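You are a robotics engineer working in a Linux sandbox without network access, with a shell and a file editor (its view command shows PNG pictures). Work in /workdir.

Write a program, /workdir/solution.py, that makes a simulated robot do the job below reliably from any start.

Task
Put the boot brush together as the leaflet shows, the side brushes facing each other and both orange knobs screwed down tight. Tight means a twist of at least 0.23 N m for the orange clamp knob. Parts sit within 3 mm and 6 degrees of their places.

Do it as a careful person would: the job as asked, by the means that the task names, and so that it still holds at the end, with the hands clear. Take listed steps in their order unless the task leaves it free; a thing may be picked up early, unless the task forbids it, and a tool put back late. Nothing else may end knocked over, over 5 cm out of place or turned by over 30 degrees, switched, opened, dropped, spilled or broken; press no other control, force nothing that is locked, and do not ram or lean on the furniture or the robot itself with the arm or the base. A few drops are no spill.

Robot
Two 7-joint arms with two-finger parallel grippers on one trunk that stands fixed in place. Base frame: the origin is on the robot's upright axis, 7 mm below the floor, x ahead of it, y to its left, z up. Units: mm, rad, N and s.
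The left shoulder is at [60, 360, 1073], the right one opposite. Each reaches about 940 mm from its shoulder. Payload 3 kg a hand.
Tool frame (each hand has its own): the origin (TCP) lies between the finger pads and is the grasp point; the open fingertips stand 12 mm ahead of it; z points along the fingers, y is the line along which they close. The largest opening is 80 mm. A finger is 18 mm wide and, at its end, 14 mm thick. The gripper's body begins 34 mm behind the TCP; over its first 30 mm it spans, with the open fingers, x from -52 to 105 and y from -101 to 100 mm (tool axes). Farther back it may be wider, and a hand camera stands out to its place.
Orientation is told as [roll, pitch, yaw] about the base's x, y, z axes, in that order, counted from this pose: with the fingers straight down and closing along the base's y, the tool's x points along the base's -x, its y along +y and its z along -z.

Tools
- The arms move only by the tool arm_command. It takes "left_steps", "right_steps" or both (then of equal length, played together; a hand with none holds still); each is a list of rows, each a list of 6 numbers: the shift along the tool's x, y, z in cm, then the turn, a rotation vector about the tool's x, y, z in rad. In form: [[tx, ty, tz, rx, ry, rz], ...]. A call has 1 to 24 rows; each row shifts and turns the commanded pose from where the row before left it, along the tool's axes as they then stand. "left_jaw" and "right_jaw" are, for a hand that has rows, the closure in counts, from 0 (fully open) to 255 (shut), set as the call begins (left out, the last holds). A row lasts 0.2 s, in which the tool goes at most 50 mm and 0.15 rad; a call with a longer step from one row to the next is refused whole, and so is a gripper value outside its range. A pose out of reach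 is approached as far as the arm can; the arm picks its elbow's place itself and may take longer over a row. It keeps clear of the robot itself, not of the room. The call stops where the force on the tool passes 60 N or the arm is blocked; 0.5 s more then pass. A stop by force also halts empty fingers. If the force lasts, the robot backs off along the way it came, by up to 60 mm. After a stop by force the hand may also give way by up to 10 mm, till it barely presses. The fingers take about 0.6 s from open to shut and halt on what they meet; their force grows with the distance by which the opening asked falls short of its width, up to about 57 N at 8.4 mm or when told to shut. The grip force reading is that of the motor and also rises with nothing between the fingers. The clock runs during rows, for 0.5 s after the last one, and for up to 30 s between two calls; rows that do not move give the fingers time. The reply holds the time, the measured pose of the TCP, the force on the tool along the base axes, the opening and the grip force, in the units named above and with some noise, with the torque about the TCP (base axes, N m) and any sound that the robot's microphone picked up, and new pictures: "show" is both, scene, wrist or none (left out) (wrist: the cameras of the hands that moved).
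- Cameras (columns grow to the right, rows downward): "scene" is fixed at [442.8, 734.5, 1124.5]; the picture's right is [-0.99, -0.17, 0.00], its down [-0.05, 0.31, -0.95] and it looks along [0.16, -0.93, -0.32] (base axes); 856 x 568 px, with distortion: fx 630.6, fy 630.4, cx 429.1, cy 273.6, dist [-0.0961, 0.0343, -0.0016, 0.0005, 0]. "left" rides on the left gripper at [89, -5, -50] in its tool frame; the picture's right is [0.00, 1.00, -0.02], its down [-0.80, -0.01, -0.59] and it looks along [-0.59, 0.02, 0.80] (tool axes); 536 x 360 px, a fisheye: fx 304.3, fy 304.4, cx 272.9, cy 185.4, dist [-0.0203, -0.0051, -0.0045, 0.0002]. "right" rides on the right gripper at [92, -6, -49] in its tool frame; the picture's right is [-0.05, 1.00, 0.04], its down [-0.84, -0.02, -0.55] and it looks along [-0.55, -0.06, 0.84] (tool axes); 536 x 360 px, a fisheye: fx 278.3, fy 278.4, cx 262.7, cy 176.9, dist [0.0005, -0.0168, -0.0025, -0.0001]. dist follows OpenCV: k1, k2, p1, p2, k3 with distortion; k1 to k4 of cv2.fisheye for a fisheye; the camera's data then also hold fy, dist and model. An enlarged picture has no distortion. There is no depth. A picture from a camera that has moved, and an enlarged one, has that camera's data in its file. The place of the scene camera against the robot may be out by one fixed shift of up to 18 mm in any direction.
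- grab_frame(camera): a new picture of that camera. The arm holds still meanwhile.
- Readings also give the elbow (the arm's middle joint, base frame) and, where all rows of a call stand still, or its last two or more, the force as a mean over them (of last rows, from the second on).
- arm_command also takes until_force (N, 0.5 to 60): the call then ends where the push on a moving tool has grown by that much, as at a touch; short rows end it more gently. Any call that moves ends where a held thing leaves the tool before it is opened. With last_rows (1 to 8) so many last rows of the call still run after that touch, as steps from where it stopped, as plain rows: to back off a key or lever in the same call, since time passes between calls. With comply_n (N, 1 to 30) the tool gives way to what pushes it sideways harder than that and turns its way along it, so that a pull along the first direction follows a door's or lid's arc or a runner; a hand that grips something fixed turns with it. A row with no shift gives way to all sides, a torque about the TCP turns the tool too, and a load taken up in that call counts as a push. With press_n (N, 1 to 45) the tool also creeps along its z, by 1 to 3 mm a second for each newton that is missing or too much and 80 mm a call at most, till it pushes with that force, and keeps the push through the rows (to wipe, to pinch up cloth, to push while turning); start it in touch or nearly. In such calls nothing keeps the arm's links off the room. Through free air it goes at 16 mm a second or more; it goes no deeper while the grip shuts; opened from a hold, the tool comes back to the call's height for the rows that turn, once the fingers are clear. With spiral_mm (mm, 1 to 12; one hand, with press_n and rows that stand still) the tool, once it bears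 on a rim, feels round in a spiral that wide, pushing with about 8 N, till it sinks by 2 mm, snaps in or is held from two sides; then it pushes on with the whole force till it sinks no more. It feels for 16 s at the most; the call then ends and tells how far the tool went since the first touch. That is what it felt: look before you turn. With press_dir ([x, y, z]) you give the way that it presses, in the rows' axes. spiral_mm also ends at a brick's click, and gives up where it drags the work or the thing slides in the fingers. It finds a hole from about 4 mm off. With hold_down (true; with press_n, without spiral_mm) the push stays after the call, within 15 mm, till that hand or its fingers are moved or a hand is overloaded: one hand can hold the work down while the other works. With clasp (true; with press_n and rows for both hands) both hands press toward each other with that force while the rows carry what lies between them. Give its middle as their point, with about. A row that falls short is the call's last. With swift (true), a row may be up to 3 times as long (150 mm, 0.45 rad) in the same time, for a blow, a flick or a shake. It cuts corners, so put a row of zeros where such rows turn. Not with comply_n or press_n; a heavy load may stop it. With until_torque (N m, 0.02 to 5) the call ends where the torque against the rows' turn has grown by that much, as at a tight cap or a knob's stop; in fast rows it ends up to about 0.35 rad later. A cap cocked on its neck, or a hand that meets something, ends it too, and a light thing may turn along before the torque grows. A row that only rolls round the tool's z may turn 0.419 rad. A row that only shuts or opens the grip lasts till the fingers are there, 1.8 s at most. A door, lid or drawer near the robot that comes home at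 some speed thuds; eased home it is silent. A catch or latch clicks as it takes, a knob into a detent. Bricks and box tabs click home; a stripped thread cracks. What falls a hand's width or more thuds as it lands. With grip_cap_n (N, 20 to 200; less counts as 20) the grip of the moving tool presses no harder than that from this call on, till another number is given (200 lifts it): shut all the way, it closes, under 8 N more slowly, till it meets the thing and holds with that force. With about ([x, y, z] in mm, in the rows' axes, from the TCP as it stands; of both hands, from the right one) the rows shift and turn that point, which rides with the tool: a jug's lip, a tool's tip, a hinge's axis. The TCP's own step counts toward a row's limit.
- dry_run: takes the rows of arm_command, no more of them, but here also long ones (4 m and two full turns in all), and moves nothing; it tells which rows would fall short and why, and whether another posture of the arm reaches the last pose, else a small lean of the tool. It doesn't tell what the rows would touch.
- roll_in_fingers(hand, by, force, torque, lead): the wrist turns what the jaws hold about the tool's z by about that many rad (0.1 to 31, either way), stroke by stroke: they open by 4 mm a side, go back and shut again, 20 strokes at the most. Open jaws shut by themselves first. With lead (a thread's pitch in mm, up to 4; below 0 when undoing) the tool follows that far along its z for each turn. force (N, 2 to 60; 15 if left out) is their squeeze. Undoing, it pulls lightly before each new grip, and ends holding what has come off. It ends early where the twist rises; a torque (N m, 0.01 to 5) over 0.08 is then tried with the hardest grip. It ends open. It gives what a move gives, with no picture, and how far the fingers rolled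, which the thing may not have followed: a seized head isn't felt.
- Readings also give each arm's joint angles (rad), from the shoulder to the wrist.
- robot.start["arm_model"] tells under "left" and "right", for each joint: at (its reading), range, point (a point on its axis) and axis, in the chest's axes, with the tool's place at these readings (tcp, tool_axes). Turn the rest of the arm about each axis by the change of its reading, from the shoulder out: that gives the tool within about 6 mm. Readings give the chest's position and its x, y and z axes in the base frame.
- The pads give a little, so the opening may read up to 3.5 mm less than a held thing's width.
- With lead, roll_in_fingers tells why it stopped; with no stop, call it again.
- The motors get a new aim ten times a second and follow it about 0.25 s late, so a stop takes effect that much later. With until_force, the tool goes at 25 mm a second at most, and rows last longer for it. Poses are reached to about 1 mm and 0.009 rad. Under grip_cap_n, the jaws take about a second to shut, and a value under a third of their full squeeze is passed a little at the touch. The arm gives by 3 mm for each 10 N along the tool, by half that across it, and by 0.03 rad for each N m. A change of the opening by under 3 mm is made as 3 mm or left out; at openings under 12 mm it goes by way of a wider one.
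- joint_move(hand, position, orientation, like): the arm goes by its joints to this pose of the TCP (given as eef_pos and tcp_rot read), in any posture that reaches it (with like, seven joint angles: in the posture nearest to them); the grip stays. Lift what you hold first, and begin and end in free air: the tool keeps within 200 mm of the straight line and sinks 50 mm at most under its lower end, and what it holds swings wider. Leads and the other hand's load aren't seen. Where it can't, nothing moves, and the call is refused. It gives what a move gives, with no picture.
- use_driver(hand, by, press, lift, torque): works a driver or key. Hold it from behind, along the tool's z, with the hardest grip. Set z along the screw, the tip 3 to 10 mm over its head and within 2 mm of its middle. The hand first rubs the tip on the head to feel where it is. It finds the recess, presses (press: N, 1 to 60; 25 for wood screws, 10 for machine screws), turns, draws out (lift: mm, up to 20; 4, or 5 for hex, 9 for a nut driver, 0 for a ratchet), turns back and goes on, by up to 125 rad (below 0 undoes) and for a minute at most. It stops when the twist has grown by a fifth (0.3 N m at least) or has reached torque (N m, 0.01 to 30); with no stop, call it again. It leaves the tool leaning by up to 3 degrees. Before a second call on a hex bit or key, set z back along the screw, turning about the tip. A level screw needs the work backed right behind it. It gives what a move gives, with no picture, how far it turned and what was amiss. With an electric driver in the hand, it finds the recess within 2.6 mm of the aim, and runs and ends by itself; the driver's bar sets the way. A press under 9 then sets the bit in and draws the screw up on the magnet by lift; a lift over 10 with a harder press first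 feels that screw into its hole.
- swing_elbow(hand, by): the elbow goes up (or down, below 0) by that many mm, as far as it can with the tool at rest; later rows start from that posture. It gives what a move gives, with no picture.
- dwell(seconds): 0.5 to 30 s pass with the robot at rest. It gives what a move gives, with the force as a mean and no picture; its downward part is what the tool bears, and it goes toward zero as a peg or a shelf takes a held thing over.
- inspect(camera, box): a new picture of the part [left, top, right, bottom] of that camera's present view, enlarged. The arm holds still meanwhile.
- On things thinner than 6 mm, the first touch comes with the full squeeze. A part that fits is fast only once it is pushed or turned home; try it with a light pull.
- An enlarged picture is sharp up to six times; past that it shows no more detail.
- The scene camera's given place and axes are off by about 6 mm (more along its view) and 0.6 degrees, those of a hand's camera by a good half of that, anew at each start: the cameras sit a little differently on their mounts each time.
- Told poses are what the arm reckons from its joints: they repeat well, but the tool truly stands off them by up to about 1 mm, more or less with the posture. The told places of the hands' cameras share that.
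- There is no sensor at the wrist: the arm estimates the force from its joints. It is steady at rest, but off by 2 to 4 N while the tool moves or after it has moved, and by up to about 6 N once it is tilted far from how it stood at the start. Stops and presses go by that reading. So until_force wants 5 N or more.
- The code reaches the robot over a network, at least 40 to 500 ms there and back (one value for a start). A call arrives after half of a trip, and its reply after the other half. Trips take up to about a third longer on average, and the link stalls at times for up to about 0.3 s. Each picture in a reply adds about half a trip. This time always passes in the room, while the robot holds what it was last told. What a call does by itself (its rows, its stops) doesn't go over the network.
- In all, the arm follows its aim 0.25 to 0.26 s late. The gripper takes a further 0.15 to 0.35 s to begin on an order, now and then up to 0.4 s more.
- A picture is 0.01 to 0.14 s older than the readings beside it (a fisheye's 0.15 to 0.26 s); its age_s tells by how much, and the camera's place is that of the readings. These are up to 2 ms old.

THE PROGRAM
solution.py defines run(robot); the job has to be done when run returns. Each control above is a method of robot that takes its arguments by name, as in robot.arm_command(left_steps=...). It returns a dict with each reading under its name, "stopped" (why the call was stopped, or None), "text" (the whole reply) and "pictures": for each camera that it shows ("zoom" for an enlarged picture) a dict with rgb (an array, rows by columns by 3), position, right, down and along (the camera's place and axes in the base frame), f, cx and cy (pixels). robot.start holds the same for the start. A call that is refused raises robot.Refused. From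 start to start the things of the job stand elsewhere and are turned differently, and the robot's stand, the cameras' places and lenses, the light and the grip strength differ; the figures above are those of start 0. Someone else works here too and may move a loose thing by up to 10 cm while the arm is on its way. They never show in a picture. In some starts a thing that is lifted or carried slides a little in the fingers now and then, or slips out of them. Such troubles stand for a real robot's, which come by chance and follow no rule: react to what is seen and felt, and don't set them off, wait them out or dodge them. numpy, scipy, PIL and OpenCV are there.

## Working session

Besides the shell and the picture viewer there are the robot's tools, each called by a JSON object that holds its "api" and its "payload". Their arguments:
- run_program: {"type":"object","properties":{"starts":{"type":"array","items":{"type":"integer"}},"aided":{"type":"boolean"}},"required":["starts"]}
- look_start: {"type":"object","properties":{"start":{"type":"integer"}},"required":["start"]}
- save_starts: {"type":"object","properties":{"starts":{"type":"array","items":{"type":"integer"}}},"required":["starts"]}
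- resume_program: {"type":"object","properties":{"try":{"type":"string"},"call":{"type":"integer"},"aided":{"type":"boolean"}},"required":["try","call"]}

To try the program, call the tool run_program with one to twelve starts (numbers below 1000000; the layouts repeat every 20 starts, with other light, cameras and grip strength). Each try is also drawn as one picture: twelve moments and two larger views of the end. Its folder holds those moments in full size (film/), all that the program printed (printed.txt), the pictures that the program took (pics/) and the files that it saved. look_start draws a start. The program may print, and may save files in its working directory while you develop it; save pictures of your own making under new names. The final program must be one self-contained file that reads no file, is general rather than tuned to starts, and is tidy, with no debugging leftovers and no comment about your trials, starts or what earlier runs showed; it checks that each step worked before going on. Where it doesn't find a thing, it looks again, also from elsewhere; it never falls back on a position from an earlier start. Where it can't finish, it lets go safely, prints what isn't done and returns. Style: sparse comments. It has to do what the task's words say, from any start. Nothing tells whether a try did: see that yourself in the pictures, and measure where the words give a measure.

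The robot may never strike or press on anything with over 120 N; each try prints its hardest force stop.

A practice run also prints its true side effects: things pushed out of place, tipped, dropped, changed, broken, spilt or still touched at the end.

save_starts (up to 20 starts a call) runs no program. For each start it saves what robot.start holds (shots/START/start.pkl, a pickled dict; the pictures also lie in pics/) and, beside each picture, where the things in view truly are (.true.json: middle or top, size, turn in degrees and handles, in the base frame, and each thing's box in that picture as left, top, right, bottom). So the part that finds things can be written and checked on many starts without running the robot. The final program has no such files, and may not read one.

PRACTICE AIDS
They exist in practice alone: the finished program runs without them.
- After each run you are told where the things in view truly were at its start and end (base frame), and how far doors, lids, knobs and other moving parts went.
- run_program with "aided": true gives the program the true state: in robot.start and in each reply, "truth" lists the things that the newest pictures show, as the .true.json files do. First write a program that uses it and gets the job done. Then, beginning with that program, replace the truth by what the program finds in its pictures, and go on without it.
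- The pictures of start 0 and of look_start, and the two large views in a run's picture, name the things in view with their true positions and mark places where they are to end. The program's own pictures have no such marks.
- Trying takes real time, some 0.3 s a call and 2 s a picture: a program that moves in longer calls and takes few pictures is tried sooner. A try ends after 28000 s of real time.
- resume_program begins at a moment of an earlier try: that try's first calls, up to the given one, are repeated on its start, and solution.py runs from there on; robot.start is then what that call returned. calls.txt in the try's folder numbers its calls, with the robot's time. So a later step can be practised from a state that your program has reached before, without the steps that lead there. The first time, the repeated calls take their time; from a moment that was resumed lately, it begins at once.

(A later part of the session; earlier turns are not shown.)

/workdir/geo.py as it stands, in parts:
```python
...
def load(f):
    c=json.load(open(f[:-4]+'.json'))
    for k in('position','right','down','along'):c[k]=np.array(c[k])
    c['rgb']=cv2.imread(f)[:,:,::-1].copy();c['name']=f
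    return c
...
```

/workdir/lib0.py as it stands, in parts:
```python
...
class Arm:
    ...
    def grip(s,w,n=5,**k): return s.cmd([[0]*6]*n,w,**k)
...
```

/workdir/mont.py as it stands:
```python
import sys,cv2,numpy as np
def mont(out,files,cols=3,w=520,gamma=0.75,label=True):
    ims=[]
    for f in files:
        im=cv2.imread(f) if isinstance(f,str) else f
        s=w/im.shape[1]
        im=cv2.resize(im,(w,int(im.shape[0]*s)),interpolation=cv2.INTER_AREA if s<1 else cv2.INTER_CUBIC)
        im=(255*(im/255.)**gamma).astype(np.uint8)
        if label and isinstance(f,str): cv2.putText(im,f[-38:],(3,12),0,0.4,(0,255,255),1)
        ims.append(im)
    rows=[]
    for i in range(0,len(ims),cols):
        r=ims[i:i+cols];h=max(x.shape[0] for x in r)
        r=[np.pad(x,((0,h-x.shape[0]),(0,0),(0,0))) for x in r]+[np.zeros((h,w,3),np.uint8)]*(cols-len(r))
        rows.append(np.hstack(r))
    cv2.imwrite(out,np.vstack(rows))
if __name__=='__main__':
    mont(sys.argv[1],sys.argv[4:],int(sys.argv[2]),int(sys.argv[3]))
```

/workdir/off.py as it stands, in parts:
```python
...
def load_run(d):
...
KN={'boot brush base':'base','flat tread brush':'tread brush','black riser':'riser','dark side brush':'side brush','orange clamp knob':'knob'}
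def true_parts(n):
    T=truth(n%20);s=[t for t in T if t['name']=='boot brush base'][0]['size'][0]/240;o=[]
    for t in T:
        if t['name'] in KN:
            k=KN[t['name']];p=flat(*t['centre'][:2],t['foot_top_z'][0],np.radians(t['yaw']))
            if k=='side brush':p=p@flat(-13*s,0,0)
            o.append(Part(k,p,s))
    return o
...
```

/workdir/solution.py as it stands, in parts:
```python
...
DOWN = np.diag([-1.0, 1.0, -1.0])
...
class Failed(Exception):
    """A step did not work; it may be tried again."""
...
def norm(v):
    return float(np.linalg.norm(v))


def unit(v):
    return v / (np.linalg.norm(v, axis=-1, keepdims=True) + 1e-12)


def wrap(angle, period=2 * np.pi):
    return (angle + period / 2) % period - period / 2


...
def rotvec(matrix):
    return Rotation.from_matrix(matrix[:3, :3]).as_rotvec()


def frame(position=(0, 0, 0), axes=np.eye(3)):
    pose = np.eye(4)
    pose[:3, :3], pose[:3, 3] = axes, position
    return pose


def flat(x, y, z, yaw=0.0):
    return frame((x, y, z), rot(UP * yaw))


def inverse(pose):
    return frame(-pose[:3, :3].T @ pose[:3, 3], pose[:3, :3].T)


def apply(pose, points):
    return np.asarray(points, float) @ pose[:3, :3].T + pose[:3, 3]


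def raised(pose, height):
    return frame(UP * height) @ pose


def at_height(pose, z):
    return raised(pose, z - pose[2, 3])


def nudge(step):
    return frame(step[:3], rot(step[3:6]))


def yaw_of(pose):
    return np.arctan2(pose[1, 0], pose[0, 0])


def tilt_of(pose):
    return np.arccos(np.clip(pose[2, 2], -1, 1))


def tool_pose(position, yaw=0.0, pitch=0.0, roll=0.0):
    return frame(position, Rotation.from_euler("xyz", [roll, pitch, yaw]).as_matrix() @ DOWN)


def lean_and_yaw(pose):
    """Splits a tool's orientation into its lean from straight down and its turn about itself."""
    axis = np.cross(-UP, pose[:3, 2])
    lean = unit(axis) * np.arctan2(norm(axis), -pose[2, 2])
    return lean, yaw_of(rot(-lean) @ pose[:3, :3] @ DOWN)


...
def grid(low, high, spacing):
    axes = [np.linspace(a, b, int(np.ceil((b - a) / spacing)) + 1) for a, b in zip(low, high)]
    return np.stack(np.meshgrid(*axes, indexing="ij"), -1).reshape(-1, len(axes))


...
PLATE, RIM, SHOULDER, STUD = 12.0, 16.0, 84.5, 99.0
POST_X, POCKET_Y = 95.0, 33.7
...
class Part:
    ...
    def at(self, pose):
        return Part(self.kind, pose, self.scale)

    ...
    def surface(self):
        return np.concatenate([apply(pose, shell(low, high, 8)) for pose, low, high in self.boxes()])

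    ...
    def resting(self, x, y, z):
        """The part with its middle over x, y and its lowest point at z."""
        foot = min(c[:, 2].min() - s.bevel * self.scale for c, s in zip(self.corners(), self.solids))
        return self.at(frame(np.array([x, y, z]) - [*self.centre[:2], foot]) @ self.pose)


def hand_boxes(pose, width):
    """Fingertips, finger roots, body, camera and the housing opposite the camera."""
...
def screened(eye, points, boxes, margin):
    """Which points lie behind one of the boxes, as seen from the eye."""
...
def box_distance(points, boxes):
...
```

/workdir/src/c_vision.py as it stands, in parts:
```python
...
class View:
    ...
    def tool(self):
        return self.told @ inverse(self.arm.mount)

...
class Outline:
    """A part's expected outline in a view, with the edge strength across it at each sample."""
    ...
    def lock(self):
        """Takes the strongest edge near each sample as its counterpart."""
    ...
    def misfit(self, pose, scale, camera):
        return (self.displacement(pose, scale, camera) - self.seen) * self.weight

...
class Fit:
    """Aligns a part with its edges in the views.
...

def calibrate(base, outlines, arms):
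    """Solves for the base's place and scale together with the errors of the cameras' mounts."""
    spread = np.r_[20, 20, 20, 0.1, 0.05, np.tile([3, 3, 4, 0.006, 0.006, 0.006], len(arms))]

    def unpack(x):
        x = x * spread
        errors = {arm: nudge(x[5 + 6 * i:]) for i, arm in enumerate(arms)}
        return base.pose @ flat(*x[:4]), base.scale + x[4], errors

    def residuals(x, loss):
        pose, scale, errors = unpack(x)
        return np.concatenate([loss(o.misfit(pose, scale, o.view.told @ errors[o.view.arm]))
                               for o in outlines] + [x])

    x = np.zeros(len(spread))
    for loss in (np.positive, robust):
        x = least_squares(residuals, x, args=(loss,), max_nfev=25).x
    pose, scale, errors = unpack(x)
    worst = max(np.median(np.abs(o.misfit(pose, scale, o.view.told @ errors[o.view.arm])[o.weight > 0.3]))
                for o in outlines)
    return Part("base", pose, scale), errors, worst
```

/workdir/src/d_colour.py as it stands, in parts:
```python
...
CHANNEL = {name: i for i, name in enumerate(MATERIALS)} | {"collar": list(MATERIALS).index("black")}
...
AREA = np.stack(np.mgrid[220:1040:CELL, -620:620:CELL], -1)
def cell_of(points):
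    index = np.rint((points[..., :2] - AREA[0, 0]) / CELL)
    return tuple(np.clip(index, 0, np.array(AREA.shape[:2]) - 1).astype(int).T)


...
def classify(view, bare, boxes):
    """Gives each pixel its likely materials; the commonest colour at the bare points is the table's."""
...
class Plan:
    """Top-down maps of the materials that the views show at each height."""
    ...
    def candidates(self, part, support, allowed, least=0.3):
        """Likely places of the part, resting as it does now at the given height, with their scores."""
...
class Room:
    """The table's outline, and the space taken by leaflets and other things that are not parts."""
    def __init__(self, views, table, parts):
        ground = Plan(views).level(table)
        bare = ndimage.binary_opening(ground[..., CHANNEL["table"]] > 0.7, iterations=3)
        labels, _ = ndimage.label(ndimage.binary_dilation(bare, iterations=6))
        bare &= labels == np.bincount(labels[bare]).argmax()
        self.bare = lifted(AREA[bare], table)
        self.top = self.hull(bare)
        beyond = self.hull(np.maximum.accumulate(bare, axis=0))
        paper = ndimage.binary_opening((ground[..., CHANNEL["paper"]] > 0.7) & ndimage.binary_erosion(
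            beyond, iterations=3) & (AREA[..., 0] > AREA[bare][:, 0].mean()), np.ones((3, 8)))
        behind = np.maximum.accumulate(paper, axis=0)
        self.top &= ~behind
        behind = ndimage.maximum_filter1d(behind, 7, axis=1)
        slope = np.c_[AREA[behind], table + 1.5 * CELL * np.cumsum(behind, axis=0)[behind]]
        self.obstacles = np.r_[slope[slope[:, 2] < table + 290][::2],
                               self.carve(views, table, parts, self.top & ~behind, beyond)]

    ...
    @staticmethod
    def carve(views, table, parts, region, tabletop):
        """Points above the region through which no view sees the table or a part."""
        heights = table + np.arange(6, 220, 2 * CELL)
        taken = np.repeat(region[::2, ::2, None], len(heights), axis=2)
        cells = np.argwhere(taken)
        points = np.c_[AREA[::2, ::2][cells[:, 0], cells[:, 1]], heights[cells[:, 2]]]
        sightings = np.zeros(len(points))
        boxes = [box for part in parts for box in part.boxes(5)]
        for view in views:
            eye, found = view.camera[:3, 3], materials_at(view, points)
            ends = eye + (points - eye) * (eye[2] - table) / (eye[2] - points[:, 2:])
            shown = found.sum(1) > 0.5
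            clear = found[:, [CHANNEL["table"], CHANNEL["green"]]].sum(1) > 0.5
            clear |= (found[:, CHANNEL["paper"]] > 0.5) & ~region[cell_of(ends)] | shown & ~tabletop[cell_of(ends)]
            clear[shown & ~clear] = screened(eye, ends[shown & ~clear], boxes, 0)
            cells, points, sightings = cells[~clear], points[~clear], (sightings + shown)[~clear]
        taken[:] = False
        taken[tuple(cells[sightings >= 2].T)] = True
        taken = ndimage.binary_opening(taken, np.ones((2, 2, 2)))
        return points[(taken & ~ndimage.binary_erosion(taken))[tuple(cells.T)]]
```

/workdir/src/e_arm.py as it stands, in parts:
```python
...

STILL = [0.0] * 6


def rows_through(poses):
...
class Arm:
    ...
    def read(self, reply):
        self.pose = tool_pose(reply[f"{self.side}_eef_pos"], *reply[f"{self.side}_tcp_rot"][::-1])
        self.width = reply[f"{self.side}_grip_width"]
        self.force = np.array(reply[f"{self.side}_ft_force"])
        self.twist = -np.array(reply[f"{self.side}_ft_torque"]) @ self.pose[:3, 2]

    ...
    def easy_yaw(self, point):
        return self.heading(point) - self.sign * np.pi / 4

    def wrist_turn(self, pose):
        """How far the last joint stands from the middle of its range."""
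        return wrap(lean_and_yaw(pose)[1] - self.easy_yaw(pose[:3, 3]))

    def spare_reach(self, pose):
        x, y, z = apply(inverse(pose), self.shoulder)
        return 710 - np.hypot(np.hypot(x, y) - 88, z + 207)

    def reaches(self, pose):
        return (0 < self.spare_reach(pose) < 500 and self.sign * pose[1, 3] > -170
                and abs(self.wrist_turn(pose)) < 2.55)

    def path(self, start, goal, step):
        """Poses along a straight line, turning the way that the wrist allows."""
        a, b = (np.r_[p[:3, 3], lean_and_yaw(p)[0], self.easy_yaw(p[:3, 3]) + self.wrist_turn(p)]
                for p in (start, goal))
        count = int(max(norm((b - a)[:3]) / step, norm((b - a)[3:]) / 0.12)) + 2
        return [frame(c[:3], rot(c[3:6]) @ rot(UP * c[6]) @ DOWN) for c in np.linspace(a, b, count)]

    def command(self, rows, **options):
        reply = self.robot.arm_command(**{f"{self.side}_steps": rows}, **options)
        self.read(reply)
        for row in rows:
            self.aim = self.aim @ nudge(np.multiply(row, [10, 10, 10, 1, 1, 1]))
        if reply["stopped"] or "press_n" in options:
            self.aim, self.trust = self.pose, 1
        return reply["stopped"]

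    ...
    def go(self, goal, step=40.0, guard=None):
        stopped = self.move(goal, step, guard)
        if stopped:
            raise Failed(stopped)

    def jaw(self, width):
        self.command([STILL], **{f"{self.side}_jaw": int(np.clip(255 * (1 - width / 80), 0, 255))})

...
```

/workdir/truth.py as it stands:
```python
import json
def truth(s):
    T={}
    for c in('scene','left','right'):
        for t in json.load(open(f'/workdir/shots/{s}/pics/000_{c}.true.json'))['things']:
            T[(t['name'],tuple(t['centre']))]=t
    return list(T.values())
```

{"api": "resume_program", "payload": {"try": "014_start3", "call": 247, "aided": true}}

```text
start 3: the program ran to its end; ended at 552 s after 51 calls; force stops 0; side effects: none; picture: runs/016_start3/film.png
truly, at the start (base frame, mm): boot brush base middle [612.0, -75.0, 793.0], turned -92.0 degrees; flat tread brush middle [410.0, -55.0, 764.0], turned 35.0 degrees; black riser middle [563.0, 85.0, 766.0], turned 112.0 degrees; dark side brush middle [695.0, 152.0, 761.0], turned 172.0 degrees; flat tread brush middle [469.0, -305.0, 764.0], turned -8.0 degrees; black riser middle [565.0, -262.0, 766.0], turned 6.0 degrees; dark side brush middle [633.0, -353.0, 761.0], turned 75.0 degrees; orange clamp knob middle [419.0, 147.0, 753.0], turned -14.0 degrees; orange clamp knob middle [410.0, -223.0, 753.0], turned -7.0 degrees; silver stud middle [482.0, 336.0, 767.0], turned -67.0 degrees; red heel stud middle [465.0, 377.0, 770.0], turned -67.0 degrees
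truly, at the end (base frame, mm): boot brush base middle [645.0, -83.0, 793.0], turned -115.0 degrees; flat tread brush middle [410.0, -55.0, 764.0], turned 35.0 degrees; black riser middle [563.0, 85.0, 766.0], turned 112.0 degrees; dark side brush middle [695.0, 152.0, 761.0], turned 172.0 degrees; flat tread brush middle [716.0, -159.0, 764.0], turned 79.0 degrees; black riser middle [607.0, -165.0, 777.0], turned 65.0 degrees; dark side brush middle [613.0, -154.0, 813.0], turned 65.0 degrees; orange clamp knob middle [419.0, 147.0, 753.0], turned -14.0 degrees; orange clamp knob middle [607.0, -165.0, 836.0], turned -169.0 degrees; boot brush leaflet middle [857.0, -66.0, 876.0], turned -89.0 degrees; silver stud middle [447.0, 418.0, 767.0], turned -67.0 degrees; silver stud middle [430.0, 460.0, 767.0], turned -67.0 degrees; red heel stud middle [465.0, 377.0, 770.0], turned -67.0 degrees; long stud block middle [456.0, 398.0, 754.0], turned -67.0 degrees; silver stud middle [482.0, 336.0, 767.0], turned -67.0 degrees; short stud block middle [524.0, 623.0, 767.0], turned -96.0 degrees
```

```bash
cd /workdir && d=$(ls -d runs/* | tail -1); cat $d/log.txt; sed -E 's/\.0\b//g; s/ +/ /g' $d/log2.txt | cut -c1-190
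```

```text
regrip 472 [ 606.4 -164.9  846.9] turn 2.684 F [-0.7  0.7  2.9] T -0.202 w 29.3  []
    [([609.0, -74.0, 793.0], -91.0, 0), ([607.0, -165.0, 837.0], -118.0, 0)]
    [([645.0, -83.0, 793.0], -115.0, 0), ([607.0, -165.0, 836.0], -169.0, 0)]
    [([645.0, -83.0, 793.0], -115.0, 0), ([607.0, -165.0, 836.0], -169.0, 0)]
0 lag 0.016 0.000 [ 0.32 -0.41 0.01 0.16 -0.1 ] 29.3 846.6 0.4 [-91, 88, -127] 
1 lag 0.025 0.006 [ 0.22 -0.07 0.39 0.6 -0.41] 29.6 846 1.5 [-92, 87, -135] []
2 lag 0.019 0.003 [ 0.69 0.58 0.02 0.35 -0.22] 29.6 845.5 -0.3 [-93, 86, -144] []
3 lag 0.018 0.002 [ 0.9 -0.29 0.69 0.33 -0.14] 29.6 845 0.6 [-100, 79, -152] []
4 lag 0.018 0.008 [-0.08 0.46 0.11 0.06 -0.04] 29.6 845 1 [-107, 72, -160] []
5 lag 0.017 0.005 [ 0.83 -0.01 0.13 0.37 0.4 ] 29.6 845.1 2.2 [-115, 64, -169] []
```

```bash
cd /workdir
python3 mont.py tmp/a.png 4 400 $(ls runs/006_start3/pics/*zoom.png | head -4)
```

```text
(no output)
```

View /workdir/tmp/a.png

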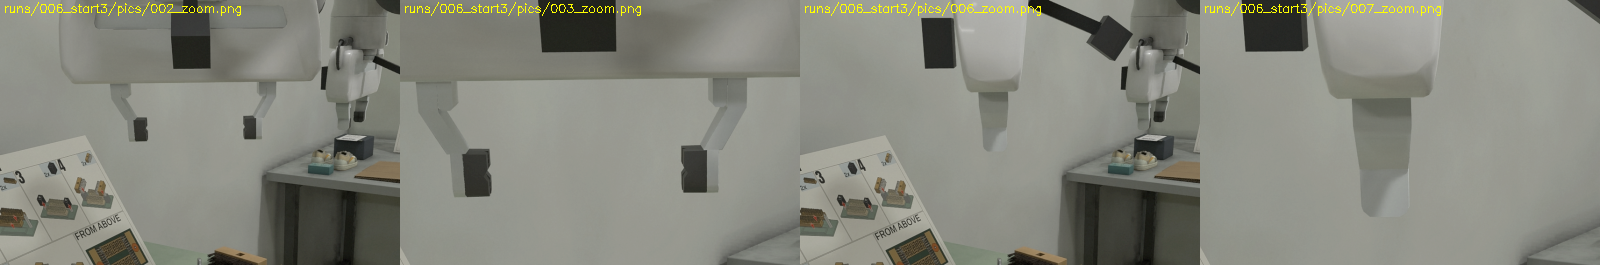

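```bash
cd /workdir
python3 - <<'E'
s=open('src/d_colour.py').read()
a=s.index("            shown = found.sum(1) > 0.5");b=s.index("        taken[:] = False")
s=s[:a]+'''            shown, on_table = found.sum(1) > 0.5, ~leaflets[cell_of(ends)]
            clear = found[:, [CHANNEL["table"], CHANNEL["green"]]].sum(1) > 0.5
            clear |= (found[:, CHANNEL["paper"]] > 0.5) & ~on_table | shown & ~tabletop[cell_of(ends)]
            clear[shown & ~clear] = screened(eye, ends[shown & ~clear], boxes, 0)
            cells, points, sightings = cells[~clear], points[~clear], (sightings + shown * on_table)[~clear]
'''+s[b:]
s=s.replace("taken[tuple(cells[sightings >= 2].T)] = True","taken[tuple(cells[sightings > (points[:, 2] > table + 40)].T)] = True")
s=s.replace('''def carve(views, table, parts, region, tabletop):
        """Points above the region through which no view sees the table or a part."""''','''def carve(views, table, parts, tabletop, leaflets):
        """Points above the table through which no view sees the table or a part."""''')
s=s.replace("np.repeat(region[::2, ::2, None]","np.repeat((tabletop & ~leaflets)[::2, ::2, None]")
s=s.replace("self.carve(views, table, parts, self.top & ~behind, beyond)","self.carve(views, table, parts, beyond, behind)")
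open('src/d_colour.py','w').write(s)
s=open('src/c_vision.py').read()
a=s.index("def calibrate(")
s=s[:a]+'''def calibrate(base, outlines, views):
    """Solves for the base's place and scale together with the errors of the cameras' mounts."""
    arms = list(dict.fromkeys(view.arm for view in views))
    spread = np.r_[20, 20, 20, 0.1, 0.05, np.tile([3, 3, 4, 0.006, 0.006, 0.006], len(arms))]

    def adopt(x):
        x = x * spread
        for i, arm in enumerate(arms):
            arm.camera_error = nudge(x[5 + 6 * i:])
        return base.pose @ flat(*x[:4]), base.scale + x[4]

    def residuals(x, loss):
        pose, scale = adopt(x)
        return np.concatenate([loss(o.misfit(pose, scale, o.view.camera)) for o in outlines] + [x])

    x = least_squares(residuals, np.zeros(len(spread)), args=(np.positive,), max_nfev=10).x
    for _ in range(3):
        x = least_squares(residuals, x, args=(robust,), max_nfev=15).x
        solved = Part("base", *adopt(x))
        outlines = [o for o in (Outline(solved, view, 0.5, ()) for view in views) if len(o.points) > 20]
        for outline in outlines:
            outline.lock()
    return solved


'''
open('src/c_vision.py','w').write(s)
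E
cat > src/f_bench.py <<'E'
# ---------------------------------------------------------------- the workplace

SURVEY = [(710, 130, 0.3), (590, 230, 0.45), (490, 420, 0.4)]
SURVEY_HEIGHT = 1070.0
LEVEL_SPREAD = {"tread brush": (7, 7, 0, 0, 0, 0.1), "riser": (7, 7, 0, 0, 0, 0.4),
                "side brush": (7, 7, 0, 0, 0, 0.1), "knob": (7, 7, 0, 0, 0, 0.4)}


class Seat:
    def __init__(self, kind, place, yaws):
        self.kind, self.place, self.yaws, self.filled = kind, np.array(place, float), yaws, False

    def parts(self, base):
        """The part in this seat, in each way round that fits."""
        return [Part(self.kind, base.pose @ flat(*self.place * base.scale, yaw), base.scale) for yaw in self.yaws]

    def nearest(self, base, pose):
        return max(self.parts(base), key=lambda part: part.pose[:3, 0] @ pose[:3, 0])


def clearance(boxes, points):
    points = points[np.linalg.norm(points - boxes[0][0][:3, 3], axis=1) < 190]
    return box_distance(points, boxes).min(initial=40.0)


class Bench:
    """What is known of the table and the things on it, and how the arms get about above them."""

    def __init__(self, robot):
        self.arms = [Arm(robot, "right"), Arm(robot, "left")]
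        self.base, self.room, self.loose, self.calibrated = None, None, [], False
        self.table = 740.0
        self.seats = [Seat("tread brush", (0, side * POCKET_Y, PLATE), (0, np.pi)) for side in (1, -1)]
        for x, inward in ((POST_X, np.pi), (-POST_X, 0)):
            self.seats += [Seat("riser", (x, 0, PLATE), (0, np.pi)), Seat("side brush", (x, 0, PLATE + 43), (inward,)),
                           Seat("knob", (x, 0, PLATE + 75), np.arange(8) * np.pi / 4)]

    def open_seats(self, kind):
        return [seat for seat in self.seats if seat.kind == kind and not seat.filled]

    def parts(self, without=None):
        fitted = [seat.parts(self.base)[0] for seat in self.seats if seat.filled]
        return [part for part in (self.base, *fitted, *self.loose) if part and part is not without]

    def boxes(self, without=None):
        return [box for part in self.parts(without) for box in part.boxes()]

    def points(self, without=None):
        fixed = self.room.obstacles if self.room else np.zeros((0, 3))
        return np.concatenate([fixed] + [part.surface() for part in self.parts(without)])

    def travel(self, arm, goal):
        """Rises clear of everything, crosses over, and feels its way down to the goal."""
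        def boxes(pose):
            return hand_boxes(pose, arm.width) + (arm.held.at(pose @ arm.held.pose).boxes() if arm.held else [])

        points = self.points()
        for height in self.table + np.arange(160, 330, 40):
            up, over = (at_height(pose, max(pose[2, 3], height)) for pose in (arm.aim, goal))
            if all(clearance(boxes(pose), points) > 12 for pose in arm.path(up, over, 30)):
                break
        if up[2, 3] > arm.aim[2, 3] + 1:
            arm.go(up, 20)
        arm.go(over, 30 if arm.held else 45)
        if over[2, 3] > goal[2, 3]:
            arm.go(goal, guard=12)

    def look(self, arm):
        view = arm.look()
        bare = self.room.bare[::7] if self.room else grid((400, -300, self.table), (760, 300, self.table), 15)
        classify(view, bare, self.boxes() + (arm.held.at(view.tool @ arm.held.pose).boxes() if arm.held else []))
        return view

    def look_at(self, arm, point, turn, height=165.0):
        """A view of the point with the wrist turned so far from the middle of its range."""
        yaw = arm.easy_yaw(point) + turn
        pose = tool_pose((*point[:2], self.table + height), yaw) @ frame((40, 0, 0))
        inward = unit((arm.shoulder - pose[:3, 3]) * [1, 1, 0])
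        self.travel(arm, frame(inward * max(0, 20 - arm.spare_reach(pose))) @ pose)
        return self.look(arm)

    def survey_pose(self, arm, x, y, pitch):
        return tool_pose((x, y * arm.sign, SURVEY_HEIGHT), pitch=pitch)

    def park(self, arm):
        rest = self.survey_pose(arm, *SURVEY[-1])
        if norm((arm.pose - rest)[:3, 3]) > 60:
            self.travel(arm, rest)

    def make_way(self, arm):
        self.park(self.arms[self.arms.index(arm) - 1])

    def survey(self, shift=(0, 0)):
        """Looks over the whole table and finds everything anew."""
        views = []
        for arm in self.arms:
            self.make_way(arm)
            for x, y, pitch in SURVEY:
                self.travel(arm, self.survey_pose(arm, x + shift[0], y + shift[1], pitch))
                if arm.width < 75:
                    arm.jaw(80)
                views.append(self.look(arm))
            self.park(arm)
        self.loose = []
        self.find_base(views)
        self.room = Room(views, self.table, self.parts())
        plan = Plan(views)
        for kind in LEVEL_SPREAD:
            self.find_upright(kind, plan)
        self.room = Room(views, self.table, self.parts())

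    def find_base(self, views):
        def rough(some):
            for _, guess in Plan(some).candidates(Part("base", np.eye(4), 0.96), self.table, True)[:2]:
                fit = Fit(guess, some, (10, 10, 16, 0, 0, 0.09, 0.05))
                if fit.support > 0.6:
                    return fit
            raise Failed("the base is not in sight")

        if self.calibrated:
            if not self.track_base(views, 12):
                self.refind_base(views)
            return
        for arm in self.arms:
            arm.camera_error = np.eye(4)
        fits = [rough([view for view in views if view.arm is arm]) for arm in self.arms]
        if fits[0].part.pose[:3, 0] @ fits[1].part.pose[:3, 0] < 0:
            fits[1] = Fit(fits[1].part.at(fits[1].part.pose @ flat(0, 0, 0, np.pi)), fits[1].views, (1, 1, 1, 0, 0, 0.01))
        self.base = calibrate(fits[0].part, fits[0].outlines + fits[1].outlines, views)
        self.table = self.base.pose[2, 3]
        close = []
        for arm in self.arms[::-1]:
            self.make_way(arm)
            close += [self.look_at(arm, self.base.centre, turn * arm.sign) for turn in (-2.1, 0, 2.1)]
        fits = [Fit(self.base, [view], (8, 8, 6, 0.01, 0.01, 0.02)) for view in views + close]
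        self.base = calibrate(self.base, [o for fit in fits if fit.support > 0.6 for o in fit.outlines], views + close)
        self.table = self.base.pose[2, 3]
        if sum(Fit(self.base, [view], (0.5, 0.5, 0, 0, 0, 0)).support < 0.5 for view in close) > 1:
            raise Failed("the views of the base disagree")
        self.calibrated = True

    def track_base(self, views, reach=5.0, boxes=()):
        """Updates the base's place if the views show it about where it was."""
        others = [*self.boxes(self.base), *boxes]
        fit = Fit(self.base, views, (reach, reach, 0, 0, 0, reach / 120), others)
        if fit.support < 0.6 or fit.count < 25:
            return False
        self.base = fit.part
        return True

    def refind_base(self, views):
        before = self.base
        for _, guess in Plan(views).candidates(before, self.table, True, 0.1):
            turn = wrap(yaw_of(guess.pose) - yaw_of(before.pose), np.pi)
            self.base = before.at(flat(*guess.pose[:2, 3], self.table, yaw_of(before.pose) + turn))
            if self.track_base(views, 20) and self.track_base(views):
                return
        self.base = before
        raise Failed("the base is not in sight")

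    def find_upright(self, kind, plan):
        allowed = ndimage.binary_dilation(self.room.top, iterations=3)
        guesses = plan.candidates(Part(kind, np.eye(4), self.base.scale), self.table, allowed)
        fits = [(score, Fit(guess, plan.views, LEVEL_SPREAD[kind], self.boxes())) for score, guess in guesses]
        fits.sort(key=lambda item: -item[0] - item[1].support)
        found = [fit.part for score, fit in fits if fit.support > 0.65 and score + fit.support > 1.25]
        self.loose += found[:len(self.open_seats(kind))]


E
cat > src/g_plan.py <<'E'
# ---------------------------------------------------------------- choosing grasps

# Height of the grasp point on each upright part, and the height of its foot when it first meets its seat.
GRIP_HEIGHT = {"tread brush": 21.5, "riser": 37.0, "side brush": 20.0, "knob": 16.0}
ENTRY = {"tread brush": RIM, "riser": STUD, "side brush": STUD, "knob": STUD}
PALM = 31.0


class Grasp:
    def __init__(self, arm, part, pose, roll, width, cost):
        self.arm, self.part, self.width, self.cost = arm, part, width, cost
        self.grip = inverse(pose) @ part.pose
        self.pose = pose @ nudge([0, 0, 0, roll, 0, 0])
        self.opening = min(80.0, width + 7 + 50 * abs(roll))

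    @property
    def square(self):
        return self.grip[2, 2] < -0.995


def lowest_on(seated, grip, table):
    """The tool's pose when it has put the part into its seat as far as the posts let it."""
    pose = seated.pose @ inverse(grip)
    if seated.kind == "riser":
        return at_height(pose, max(pose[2, 3], table + STUD * seated.scale - PALM + 25 * norm(pose[:2, 2])))
    return pose


class Planner:
    def __init__(self, bench):
        self.bench, self.mishaps = bench, []

    def grasps(self, part, plain=False):
        """Ways to take the part that are in reach and touch nothing else, best first."""
        points, corners = self.bench.points(part), np.concatenate(part.corners()) - part.centre
        points = points[np.linalg.norm(points - part.centre, axis=1) < 240]
        centre = (*part.centre[:2], part.pose[2, 3] + GRIP_HEIGHT[part.kind] * part.scale)
        turns = np.arange(0.5, 8) * np.pi / 4 if part.kind == "knob" else np.arange(4) * np.pi / 2
        found = []
        for turn in turns:
            middle = tool_pose(centre, yaw_of(part.pose) + turn)
            length, width = np.ptp(corners @ middle[:3, :2], axis=0) + part.solids[0].bevel
            shifts = [s for s in (0, 15, -15, 30, -30, 45, -45) if abs(s) < max(1, length / 2 - 15)]
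            variants = list(itertools.product(shifts, (0, 0.25, -0.25, 0.5, -0.5), (0, 0.15, -0.15)))
            for shift, pitch, roll in variants[:1 if plain else None] * (width < 70):
                pose = middle @ nudge([shift, 0, 0, 0, pitch, 0])
                pose = at_height(pose, max(pose[2, 3], self.bench.table + 14.5 + 6 * abs(pitch) + 45 * abs(roll)))
                cost = 0.15 * abs(shift) + 16 * abs(pitch) + 60 * abs(roll)
                options = [Grasp(arm, part, pose, roll, width, cost) for arm in self.bench.arms]
                found += [g for g in options if g.arm.reaches(g.pose) and self.rate(g, points)]
        return sorted(found, key=lambda grasp: grasp.cost)

    def rate(self, grasp, points):
        arm, pose = grasp.arm, grasp.pose
        room = clearance(hand_boxes(pose, grasp.opening), points)
        grasp.opening = min(80.0, grasp.opening + np.clip(room, 0, 12))
        way = inverse(arm.pose) @ pose
        grasp.cost += (max(0, 12 - room) + 0.2 * max(0, 15 - arm.spare_reach(pose)) - arm.sign * pose[1, 3] / 100
                       + min(3, norm(way[:2, 3]) / 20) + norm(rotvec(way)))
        grasp.cost += 8 * sum(arm is old.arm and norm((pose - old.pose) * [60, 60, 60, 1]) < 14 for old in self.mishaps)
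        return room > 1

    def direct(self, grasps, seats):
        """The best grasp from which the part can go straight into one of the seats."""
        best, least = None, np.inf
        for grasp in grasps:
            if not grasp.square or grasp.cost >= least:
                continue
            points = self.bench.points(grasp.part)
            for seat in seats:
                for seated in seat.parts(self.bench.base):
                    pose = lowest_on(seated, grasp.grip, self.bench.table)
                    if not grasp.arm.reaches(pose):
                        continue
                    room = clearance(hand_boxes(pose, grasp.width + 5), points)
                    cost = grasp.cost + max(0, 3 - room) + 0.2 * max(0, 25 - grasp.arm.spare_reach(pose))
                    if seat.kind == "knob":
                        cost += 2.6 - grasp.arm.wrist_turn(pose)
                    if room > -1 and cost < least:
                        best, least = (grasp, seat, seated), cost
        return best

    def free_places(self, part, turns):
        """Bare places on the table for the part, nearest first."""
        inner = ndimage.binary_erosion(self.bench.room.top, iterations=4)
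        points = self.bench.points(part)
        spots = grid((400, -360), (760, 360), 24)
        for spot in spots[np.argsort(np.linalg.norm(spots - part.centre[:2], axis=1))]:
            for turn in turns:
                moved = part.at(flat(0, 0, 0, turn) @ part.pose).resting(*spot, self.bench.table)
                if inner[cell_of(np.concatenate(moved.corners()))].all() and clearance(moved.boxes(), points) > 24:
                    yield moved

    def can_set_down(self, grasp, moved):
        pose = moved.pose @ inverse(grasp.grip)
        return (grasp.arm.reaches(pose)
                and clearance(hand_boxes(pose, grasp.width + 16), self.bench.points(grasp.part)) > 8)

    def relay(self, part, grasps, seats):
        """A grasp and a place on the table from where the part can go on to a seat."""
        chosen = [g for arm in self.bench.arms for g in [g for g in grasps if g.arm is arm][:4]]
        for moved in self.free_places(part, np.array([0, 1, -1, 2, -2, 4]) * np.pi / 4):
            grasp = min((g for g in chosen if self.can_set_down(g, moved)), key=lambda g: g.cost, default=None)
            if grasp and (not seats or self.direct(self.grasps(moved, plain=True), seats)):
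                return grasp, None, moved
        return None

    def next_move(self, parts, seats):
        """A grasp, the seat that it serves (or None) and the part where it is to be put."""
        grasps = {part: self.grasps(part) for part in parts}
        move = self.direct(sorted(sum(grasps.values(), []), key=lambda grasp: grasp.cost), seats)
        for part in parts:
            move = move or grasps[part] and self.relay(part, grasps[part], seats)
        for part in parts:
            for other in sorted(self.bench.loose, key=lambda p: clearance(part.boxes(), p.surface()))[1:3]:
                move = move or self.relay(other, self.grasps(other), [])
        if not move:
            raise Failed(f"no way to take the {parts[0].kind}")
        return move

    def post_reach(self, base):
        """Spare reach of the better arm at the worse post."""
        tips = apply(base.pose, np.array([[POST_X, 0, STUD], [-POST_X, 0, STUD]]) * base.scale)
        return min(max((arm.spare_reach(tool_pose(tip)) for arm in self.bench.arms if arm.sign * tip[1] > -150))
                   for tip in tips)

    def base_move(self):
        """A grasp on a post and the shortest slide of the base that brings both posts within reach."""
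        base = self.bench.base
        points, moves = self.bench.points(base), []
        for shift in sorted(grid((-44, -44, 0), (44, 44, 0), 4), key=norm):
            moved = base.at(frame(shift) @ base.pose)
            if norm(shift) < 45 and self.post_reach(moved) > 4 and clearance(moved.boxes(), points) > 4:
                moves.append(moved)
        if not moves:
            raise Failed("a post is out of reach")
        moved = max(moves, key=lambda move: min(self.post_reach(move), 14))
        for x, quarter, arm in itertools.product((POST_X, -POST_X), (0, 2, 1, 3), self.bench.arms):
            pose = base.pose @ tool_pose(np.array([x, 0, SHOULDER - 10]) * base.scale, quarter * np.pi / 2)
            grasp = Grasp(arm, base, pose, 0, 13 * base.scale, 0)
            if arm.reaches(pose) and self.rate(grasp, points) and self.can_set_down(grasp, moved):
                return grasp, moved
        raise Failed("a post is out of reach")


E
cat > src/h_job.py <<'E'
# ---------------------------------------------------------------- the job

ORDER = ("tread brush", "riser", "side brush", "knob")
THREAD_PITCH = 1.25
WRIST_GIVE = 0.03
TIGHT = 0.45


class Job:
    def __init__(self, robot):
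        self.bench = Bench(robot)
        self.planner = Planner(self.bench)
        self.grasp = None

    def undone(self):
        return [seat.kind for kind in ORDER for seat in self.bench.open_seats(kind)]

    def work(self):
        bench, surveyed, setbacks = self.bench, False, 0
        for _ in range(60):
            try:
                if not surveyed:
                    self.let_go()
                    bench.survey(np.random.default_rng(setbacks).uniform(-40, 20, 2) * (setbacks > 0))
                    surveyed = True
                if not self.undone():
                    return
                self.step(self.undone()[0])
            except Failed as setback:
                print(f"Looking again: {setback}")
                self.planner.mishaps += [self.grasp] if self.grasp else []
                self.grasp, surveyed, setbacks = None, False, setbacks + 1
                if setbacks > 14:
                    return

    def step(self, kind):
        bench = self.bench
        if kind != ORDER[0] and self.planner.post_reach(bench.base) < 4:
            self.slide_base(*self.planner.base_move())
            return
        parts = [part for part in bench.loose if part.kind == kind]
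        if not parts:
            raise Failed(f"no {kind} in sight")
        grasp, seat, target = self.approach(parts, bench.open_seats(kind))
        self.take(grasp)
        bench.loose.remove(grasp.part)
        if seat:
            self.fit(grasp.arm, seat, target)
        else:
            self.set_down(grasp.arm, target)

    def approach(self, parts, seats):
        """Hovers over the next part to take, and plans again from a close look at it."""
        bench = self.bench
        grasp = self.planner.next_move(parts, seats)[0]
        for _ in range(4):
            self.grasp, arm, part = grasp, grasp.arm, grasp.part
            bench.make_way(arm)
            arm.jaw(grasp.opening)
            bench.travel(arm, at_height(grasp.pose, max(bench.table + 80, grasp.pose[2, 3] + 45)))
            fit = Fit(part, [arm.look()], LEVEL_SPREAD[part.kind], bench.boxes(part))
            if fit.support < 0.6:
                raise Failed(f"the {part.kind} is not where it was")
            part.pose = fit.part.pose
            grasp, seat, target = self.planner.next_move([part] if part in parts else parts, seats)
            way = inverse(arm.pose) @ at_height(grasp.pose, arm.pose[2, 3])
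            if grasp.arm is arm and grasp.part is part and norm(way[:3, 3]) < 20 and norm(rotvec(way)) < 0.5:
                return grasp, seat, target
        raise Failed(f"no steady view of the {parts[0].kind}")

    def take(self, grasp):
        self.grasp, arm = grasp, grasp.arm
        arm.jaw(grasp.opening)
        arm.go(at_height(grasp.pose, arm.aim[2, 3]), guard=12)
        arm.go(grasp.pose, guard=10)
        short = (inverse(arm.pose) @ grasp.pose)[:3, 3] * [1, 0, 1]
        arm.jaw(0)
        if abs(arm.width - grasp.width) > 3.5:
            raise Failed(f"the fingers did not close on the {grasp.part.kind}")
        arm.held = grasp.part.at(frame(short) @ grasp.grip)

    def release(self, arm):
        """Opens as far as there is room and backs away upward."""
        room = clearance(hand_boxes(arm.pose, arm.width + 5)[:6], self.bench.points())
        arm.jaw(arm.width + 5 + np.clip(2 * room - 2, 0, 11))
        arm.held = None
        arm.go(raised(arm.aim, 30), 8)
        arm.go(at_height(arm.aim, max(arm.aim[2, 3], self.bench.table + 160)), 25)

    def set_down(self, arm, target):
        goal = target.pose @ inverse(arm.held.pose)
        self.bench.travel(arm, raised(goal, 40))
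        arm.move(raised(goal, 8), guard=8) or arm.move(raised(goal, -1.5), 1.5, guard=6)
        self.release(arm)
        self.bench.loose.append(target)

    def slide_base(self, grasp, moved):
        bench, arm = self.bench, grasp.arm
        bench.make_way(arm)
        arm.jaw(grasp.opening)
        bench.travel(arm, raised(grasp.pose, 60))
        if not bench.track_base([arm.look()]):
            raise Failed("the base is not where it was")
        grasp.pose = bench.base.pose @ inverse(grasp.grip)
        self.take(grasp)
        arm.held = None
        arm.go(moved.pose @ inverse(grasp.grip), guard=25)
        bench.base = moved
        arm.jaw(30)
        self.release(arm)
        if not bench.track_base([bench.look_at(arm, moved.centre, 0)], 12):
            raise Failed("the base did not follow")

    def let_go(self):
        """Frees the hands, laying down what they hold."""
        for arm in self.bench.arms:
            if arm.held and arm.width > 8:
                try:
                    self.lay_aside(arm)
                except Failed as setback:
                    print(f"Letting go where it is: {setback}")
            if arm.held or arm.pose[2, 3] < self.bench.table + 150:
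                self.release(arm)

    def lay_aside(self, arm):
        upright = tool_pose(arm.pose[:3, 3], lean_and_yaw(arm.pose)[1])
        part = arm.held.at(arm.pose @ arm.held.pose)
        grasp = Grasp(arm, part, arm.pose, 0, arm.width, 0)
        for target in self.planner.free_places(part, (0, 0.8, -0.8)):
            if self.planner.can_set_down(grasp, target):
                return self.set_down(arm, target)
        raise Failed("no free place on the table")

    def check_hold(self, arm, view):
        """Measures how the part sits in the fingers."""
        part, axes = arm.held.at(view.tool @ arm.held.pose), view.tool[:3, :3]
        if arm.width < 8:
            raise Failed(f"the {part.kind} slipped out")
        firm = Fit(part, [view], (2, 1, 0, 0, 0, 0), axes=axes)
        slid = Fit(part, [view], (10, 1, 10, 0, 0.25, 0), axes=axes)
        fit = slid if slid.support > firm.support + 0.15 else firm
        if fit.support < 0.5:
            raise Failed(f"the {part.kind} has shifted in the fingers")
        arm.held = part.at(inverse(view.tool) @ fit.part.pose)
        return fit.part

    def line_up(self, arm, seat, target):
        """Holds the part just over its seat, going by views that show both."""
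        bench = self.bench
        foot = bench.table + ENTRY[seat.kind] * target.scale + 18
        bench.travel(arm, at_height(target.pose, foot) @ inverse(arm.held.pose))
        for _ in range(4):
            view = arm.look()
            if not bench.track_base([view], boxes=self.check_hold(arm, view).boxes(2)):
                raise Failed("the base is not where it was")
            target = seat.nearest(bench.base, target.pose)
            goal = at_height(target.pose, foot) @ inverse(arm.held.pose)
            error = norm((goal - arm.pose)[:2, 3])
            arm.go(goal, guard=12)
            if error < 2:
                break
        return target

    def fit(self, arm, seat, target):
        bench = self.bench
        for _ in range(3):
            target = self.line_up(arm, seat, target)
            hover = arm.aim
            if self.start_knob(arm, target) if seat.kind == "knob" else self.insert(arm, target):
                break
            arm.go(at_height(arm.aim, hover[2, 3]), 5)
        else:
            raise Failed(f"the {seat.kind} did not go into its seat")
        if seat.kind == "knob":
            self.screw_down(arm, target)
        self.release(arm)
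        self.check_seat(arm, seat)

    def feel_in(self, arm, radius):
        arm.command([STILL] * 5, press_n=9, spiral_mm=radius, press_dir=(-arm.aim[2, :3]).tolist())

    def insert(self, arm, target):
        depth = lowest_on(target, arm.held.pose, self.bench.table)[2, 3]
        beyond = 0 if target.kind == "riser" else 2.5
        for radius in (2, 3, 4, None):
            arm.move(at_height(arm.aim, depth - beyond), 2, guard=7)
            if arm.pose[2, 3] < depth + (1.8 if target.kind == "tread brush" else 6):
                return True
            if radius:
                self.feel_in(arm, radius)
        return False

    def start_knob(self, arm, target):
        """Sets the knob on its stud; it sinks by about 3 mm when the stud enters it."""
        tip = (at_height(target.pose, self.bench.table + STUD * target.scale) @ inverse(arm.held.pose))[2, 3]
        arm.move(at_height(arm.aim, tip + 5), guard=7)
        for radius in (3, 4, None):
            if not arm.move(at_height(arm.aim, tip - 9), 1, guard=6):
                return False
            if arm.pose[2, 3] < tip - 1.8:
                return True
            if radius:
                self.feel_in(arm, radius)
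        return False

    def turn(self, arm, angle, step, **options):
        """Rolls the wrist the tightening way; gives how far it got and whether it was stopped."""
        count = int(np.ceil(abs(angle) / step))
        before = arm.wrist_turn(arm.pose)
        stopped = arm.command([[0, 0, 0, 0, 0, angle / count]] * count, **options)
        return before - arm.wrist_turn(arm.pose), stopped

    def regrip(self, arm, foot):
        """Lets go of the knob, winds the wrist back by whole flats and takes it again."""
        width = arm.width
        arm.go(at_height(arm.aim, arm.pose[2, 3]), 2)
        arm.jaw(width + 14)
        axis = apply(arm.aim, arm.held.centre)
        arm.go(tool_pose((*axis[:2], foot + 18.5), lean_and_yaw(arm.aim)[1]), 3)
        flats = int((2.55 - arm.wrist_turn(arm.pose)) / (np.pi / 4))
        if flats:
            self.turn(arm, -flats * np.pi / 4, 0.4)
        arm.held = arm.held.at(frame((0, 0, 18.5), DOWN))
        arm.jaw(0)
        if abs(arm.width - width) > 3.5:
            raise Failed("the knob came off its stud")

    def screw_down(self, arm, target):
        foot = self.bench.table + (STUD - 3) * target.scale
        for _ in range(40):
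            room = arm.wrist_turn(arm.pose) + 2.55
            if room < 0.8:
                self.regrip(arm, max(foot, target.pose[2, 3]))
                continue
            step = 0.4 if foot > target.pose[2, 3] + 2.5 else 0.12
            turned, stiff = self.turn(arm, min(room, 23.9 * step), step, press_n=6, until_torque=0.35)
            foot -= turned * THREAD_PITCH / (2 * np.pi)
            if foot < target.pose[2, 3] - 3:
                break
            if stiff and foot < target.pose[2, 3] + 2.5:
                self.regrip(arm, max(foot, target.pose[2, 3]))
                if self.tighten(arm):
                    return
        raise Failed("the knob did not get tight")

    def tighten(self, arm):
        """Turns on in small steps while pressing the base down; the wrist's give backs the noisy torque reading."""
        lag, twists = -0.003, []
        for count in range(1, 9):
            lag += 0.1 - self.turn(arm, 0.1, 0.05, press_n=14)[0]
            twists.append(0.7 * lag / WRIST_GIVE + 0.3 * arm.twist)
            tight = count >= 3 and np.mean(twists[-3:]) > TIGHT
            if tight or count >= 3 and np.mean(twists[-3:]) < 0.15:
                break
        arm.go(at_height(arm.aim, arm.pose[2, 3]), 2)
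        return tight

    def check_seat(self, arm, seat):
        bench = self.bench
        views = [arm.look(), bench.look_at(arm, bench.base.centre, np.clip(arm.wrist_turn(arm.pose), -1.5, 1.5))]
        if not bench.track_base(views, 15, seat.parts(bench.base)[0].boxes(2)):
            raise Failed("the base is not where it was")
        seated = seat.parts(bench.base)[0]
        fit = Fit(seated, views, (4, 4, 4, 0, 0, 0.4 if seat.kind == "knob" else 0.12), bench.boxes(bench.base))
        error = inverse(seated.pose) @ fit.part.pose
        if fit.support < 0.5 or norm(error[:3, 3]) > 2.5:
            raise Failed(f"the {seat.kind} does not sit right")
        seat.filled = True

    def withdraw(self):
        self.let_go()
        for arm in self.bench.arms:
            self.bench.park(arm)


def run(robot):
    job = Job(robot)
    job.work()
    job.withdraw()
    if job.undone():
        print("Not fitted: " + ", ".join(job.undone()))
E
python3 - <<'E'
s=open('/workdir/src/e_arm.py').read()
s=s.replace('''        if reply["stopped"] or "press_n" in options:
            self.aim, self.trust = self.pose, 1
''','''        if reply["stopped"]:
            self.aim, self.trust = self.pose, 1
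        elif "press_n" in options:
            self.aim = at_height(self.aim, self.pose[2, 3] - ARM_GIVE * self.force[2])
''').replace('''STILL = [0.0] * 6
''','''STILL = [0.0] * 6
ARM_GIVE = 0.3
''')
open('/workdir/src/e_arm.py','w').write(s)
E
cat > dev.py <<'E'


import time as _time, pickle as _pickle, traceback as _tb, sys as _sys
np.set_printoptions(suppress=True, linewidth=250, legacy="1.25")
_run = run
def run(robot):
    f = open('log.txt', 'w'); S = {'t': 0, 'n': 0, 'truth': {}}; fits = []
    def log(*a): print('%d|%.0f' % (S['n'], S['t']), *a, file=f, flush=True)
    def ps(p): return '%s y%.1f t%.1f' % (np.round(p[:3, 3], 1), np.degrees(yaw_of(p)), np.degrees(tilt_of(p)))
    class Proxy:
        def __getattr__(s, k):
            v = getattr(robot, k)
            if k in ('start', 'Refused'): return v
            def call(**kw):
                r = v(**kw); S['n'] += 1; S['t'] = r.get('time_s', S['t'])
                if 'truth' in r and k == 'grab_frame': S['truth'] = r['truth']
                if k == 'grab_frame':
                    for p in r['pictures'].values(): p['call'] = S['n']
                if k == 'arm_command':
                    sd = 'left' if 'left_steps' in kw else 'right'
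                    o = {a: b for a, b in kw.items() if 'steps' not in a and a != 'press_dir'}
                    extra = [l for l in r['text'].split('\n') if not l.startswith(('left', 'right', 'chest', 'time', 'stopped'))]
                    log('   cmd', sd[0], len(kw[sd + '_steps']), o or '', r[sd + '_eef_pos'], r[sd + '_tcp_rot'], 'F', r[sd + '_ft_force'], 'Tz', r[sd + '_ft_torque'][2], 'w', r[sd + '_grip_width'], (r['stopped'] or '')[:110], extra or '')
                return r
            return call
    def wrapm(cls, name, show=lambda r: ''):
        g = getattr(cls, name)
        def w(self, *a, **k):
            log('>', name, *[x.side if isinstance(x, Arm) else x.kind if isinstance(x, Seat) else x.kind + ps(x.pose) if isinstance(x, Part) else x if isinstance(x, str) else '' for x in a]); t = _time.time()
            try: r = g(self, *a, **k)
            except Failed as e: log('! FAILED', name, e); raise
            if show(r) or _time.time() - t > 1e9: log('<', name, show(r))
            return r
        setattr(cls, name, w)
    for n, v in list(vars(Job).items()):
        if callable(v) and n not in ('__init__', 'undone', 'turn', 'work'): wrapm(Job, n, lambda r: str(r) if isinstance(r, (bool, np.bool_)) else '')
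    wrapm(Bench, 'survey')
    wrapm(Planner, 'next_move', lambda m: '%s cost %.1f open %.0f at %s lean %s -> %s %s' % (m[0].arm.side, m[0].cost, m[0].opening, np.round(m[0].pose[:3, 3]), np.round(lean_and_yaw(m[0].pose)[0], 2), 'seat' if m[1] else 'RELAY', ps(m[2].pose)))
    fi = Fit.__init__; KN = {'base': 'brush base', 'tread brush': 'tread', 'riser': 'riser', 'side brush': 'side brush', 'knob': 'knob'}
    def finit(self, part, views, spread, others=(), axes=np.eye(3), **k):
        p0 = part.pose.copy(); fi(self, part, views, spread, others, axes, **k)
        who = _sys._getframe(1).f_code.co_name
        T = [t for t in S['truth'] if KN[part.kind] in t['name']]; e = ''
        if T:
            t = min(T, key=lambda t: norm(self.part.centre - t['centre']))
            e = 'ERR %s %.1f tilt %s' % (np.round(self.part.centre - t['centre'], 1), np.degrees(wrap(yaw_of(self.part.pose) - np.radians(t['yaw']), np.pi / 4 if part.kind == 'knob' else np.pi)), t.get('tilt'))
        d = np.r_[(self.part.centre - apply(p0, (part.low + part.high) / 2)) @ axes, np.degrees(rotvec(self.part.pose @ inverse(p0)) @ axes)]
        log('  fit#%d' % len(fits), who, part.kind, 'sup %.2f n %d' % (self.support, self.count), 'd', np.round(d, 1), ps(self.part.pose), e)
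        fits.append(dict(who=who, kind=part.kind, p0=p0, pose=self.part.pose.copy(), scale=self.part.scale, spread=spread, others=list(others), axes=axes, support=self.support, truth=T,
                         views=[(v.lens['call'], v.arm.side, v.width, v.arm.camera_error, v.arm.mount) for v in views]))
    Fit.__init__ = finit
    try: _run(Proxy())
    except Exception: log(_tb.format_exc()); print(_tb.format_exc()[-400:])
    _pickle.dump(fits, open('fits.pkl', 'wb'))
E
cat > build.sh <<'E'
#!/bin/bash
cd /workdir; cat src/[a-z]_*.py > solution.py
[ "$1" = dev ] && cat dev.py $2 >> solution.py
python3 -m py_compile solution.py
E
chmod +x build.sh
cat > t6.py <<'E'
from off import *
import pickle
class R:
    def __init__(s,n):s.start=pickle.load(open(f'shots/{n}/start.pkl','rb'))
    def grab_frame(s,camera):return s.start
for n in range(20):
    t=time.time();j=Job(R(n));b=j.bench;P=true_parts(n);b.base=[p for p in P if p.kind=='base'][0];b.loose=[p for p in P if p.kind!='base'];b.table=b.base.pose[2,3]
    d=glob.glob(f'runs/00[89]_start{n}')
    if d:
        _,arms,V=load_run(sorted(d)[-1]);V=V[:6]
        for v in V:classify(v,grid((400,-300,b.table),(760,300,b.table),15),())
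        b.room=Room(V,b.table,P)
    else:
        b.room=Room.__new__(Room);b.room.obstacles=np.zeros((0,3));b.room.top=(AREA[...,0]>400)&(abs(AREA[...,1])<300)
    o=[]
    for i in range(20):
        if not j.undone():break
        k=j.undone()[0]
        try:
            if k!=ORDER[0] and j.planner.post_reach(b.base)<4:
                g,m=j.planner.base_move();o.append('BASE%s'%(m.pose-b.base.pose)[:2,3]);b.base=m;continue
            g,seat,tg=j.planner.next_move([p for p in b.loose if p.kind==k],b.open_seats(k))
        except (Failed,IndexError) as e:o.append('FAIL %s'%e);break
        b.loose.remove(g.part);l=norm(lean_and_yaw(g.pose)[0])
        o.append('%s%s%.0f%s%s'%(g.part.kind[0],g.arm.side[0].upper(),g.cost,'/%.2f'%l if l>.01 else '','' if seat else '*'))
        if seat:seat.filled=True
        else:b.loose.append(tg)
    print(n,*o,'%.0fs'%(time.time()-t))
E
python3 t6.py
```

```text
Traceback (most recent call last):
  File "/workdir/t6.py", line 22, in <module>
    g,seat,tg=j.planner.next_move([p for p in b.loose if p.kind==k],b.open_seats(k))
              ~~~~~~~~~~~~~~~~~~~^^^^^^^^^^^^^^^^^^^^^^^^^^^^^^^^^^^^^^^^^^^^^^^^^^^
  File "/workdir/src/g_plan.py", line 110, in next_move
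    grasps = {part: self.grasps(part) for part in parts}
                    ~~~~~~~~~~~^^^^^^
  File "/workdir/src/g_plan.py", line 45, in grasps
    for shift, pitch, roll in variants[:1 if plain else None] * (width < 70):
                              ~~~~~~~~~~~~~~~~~~~~~~~~~~~~~~~~^~~~~~~~~~~~~~
TypeError: can't multiply sequence by non-int of type 'numpy.bool'
```

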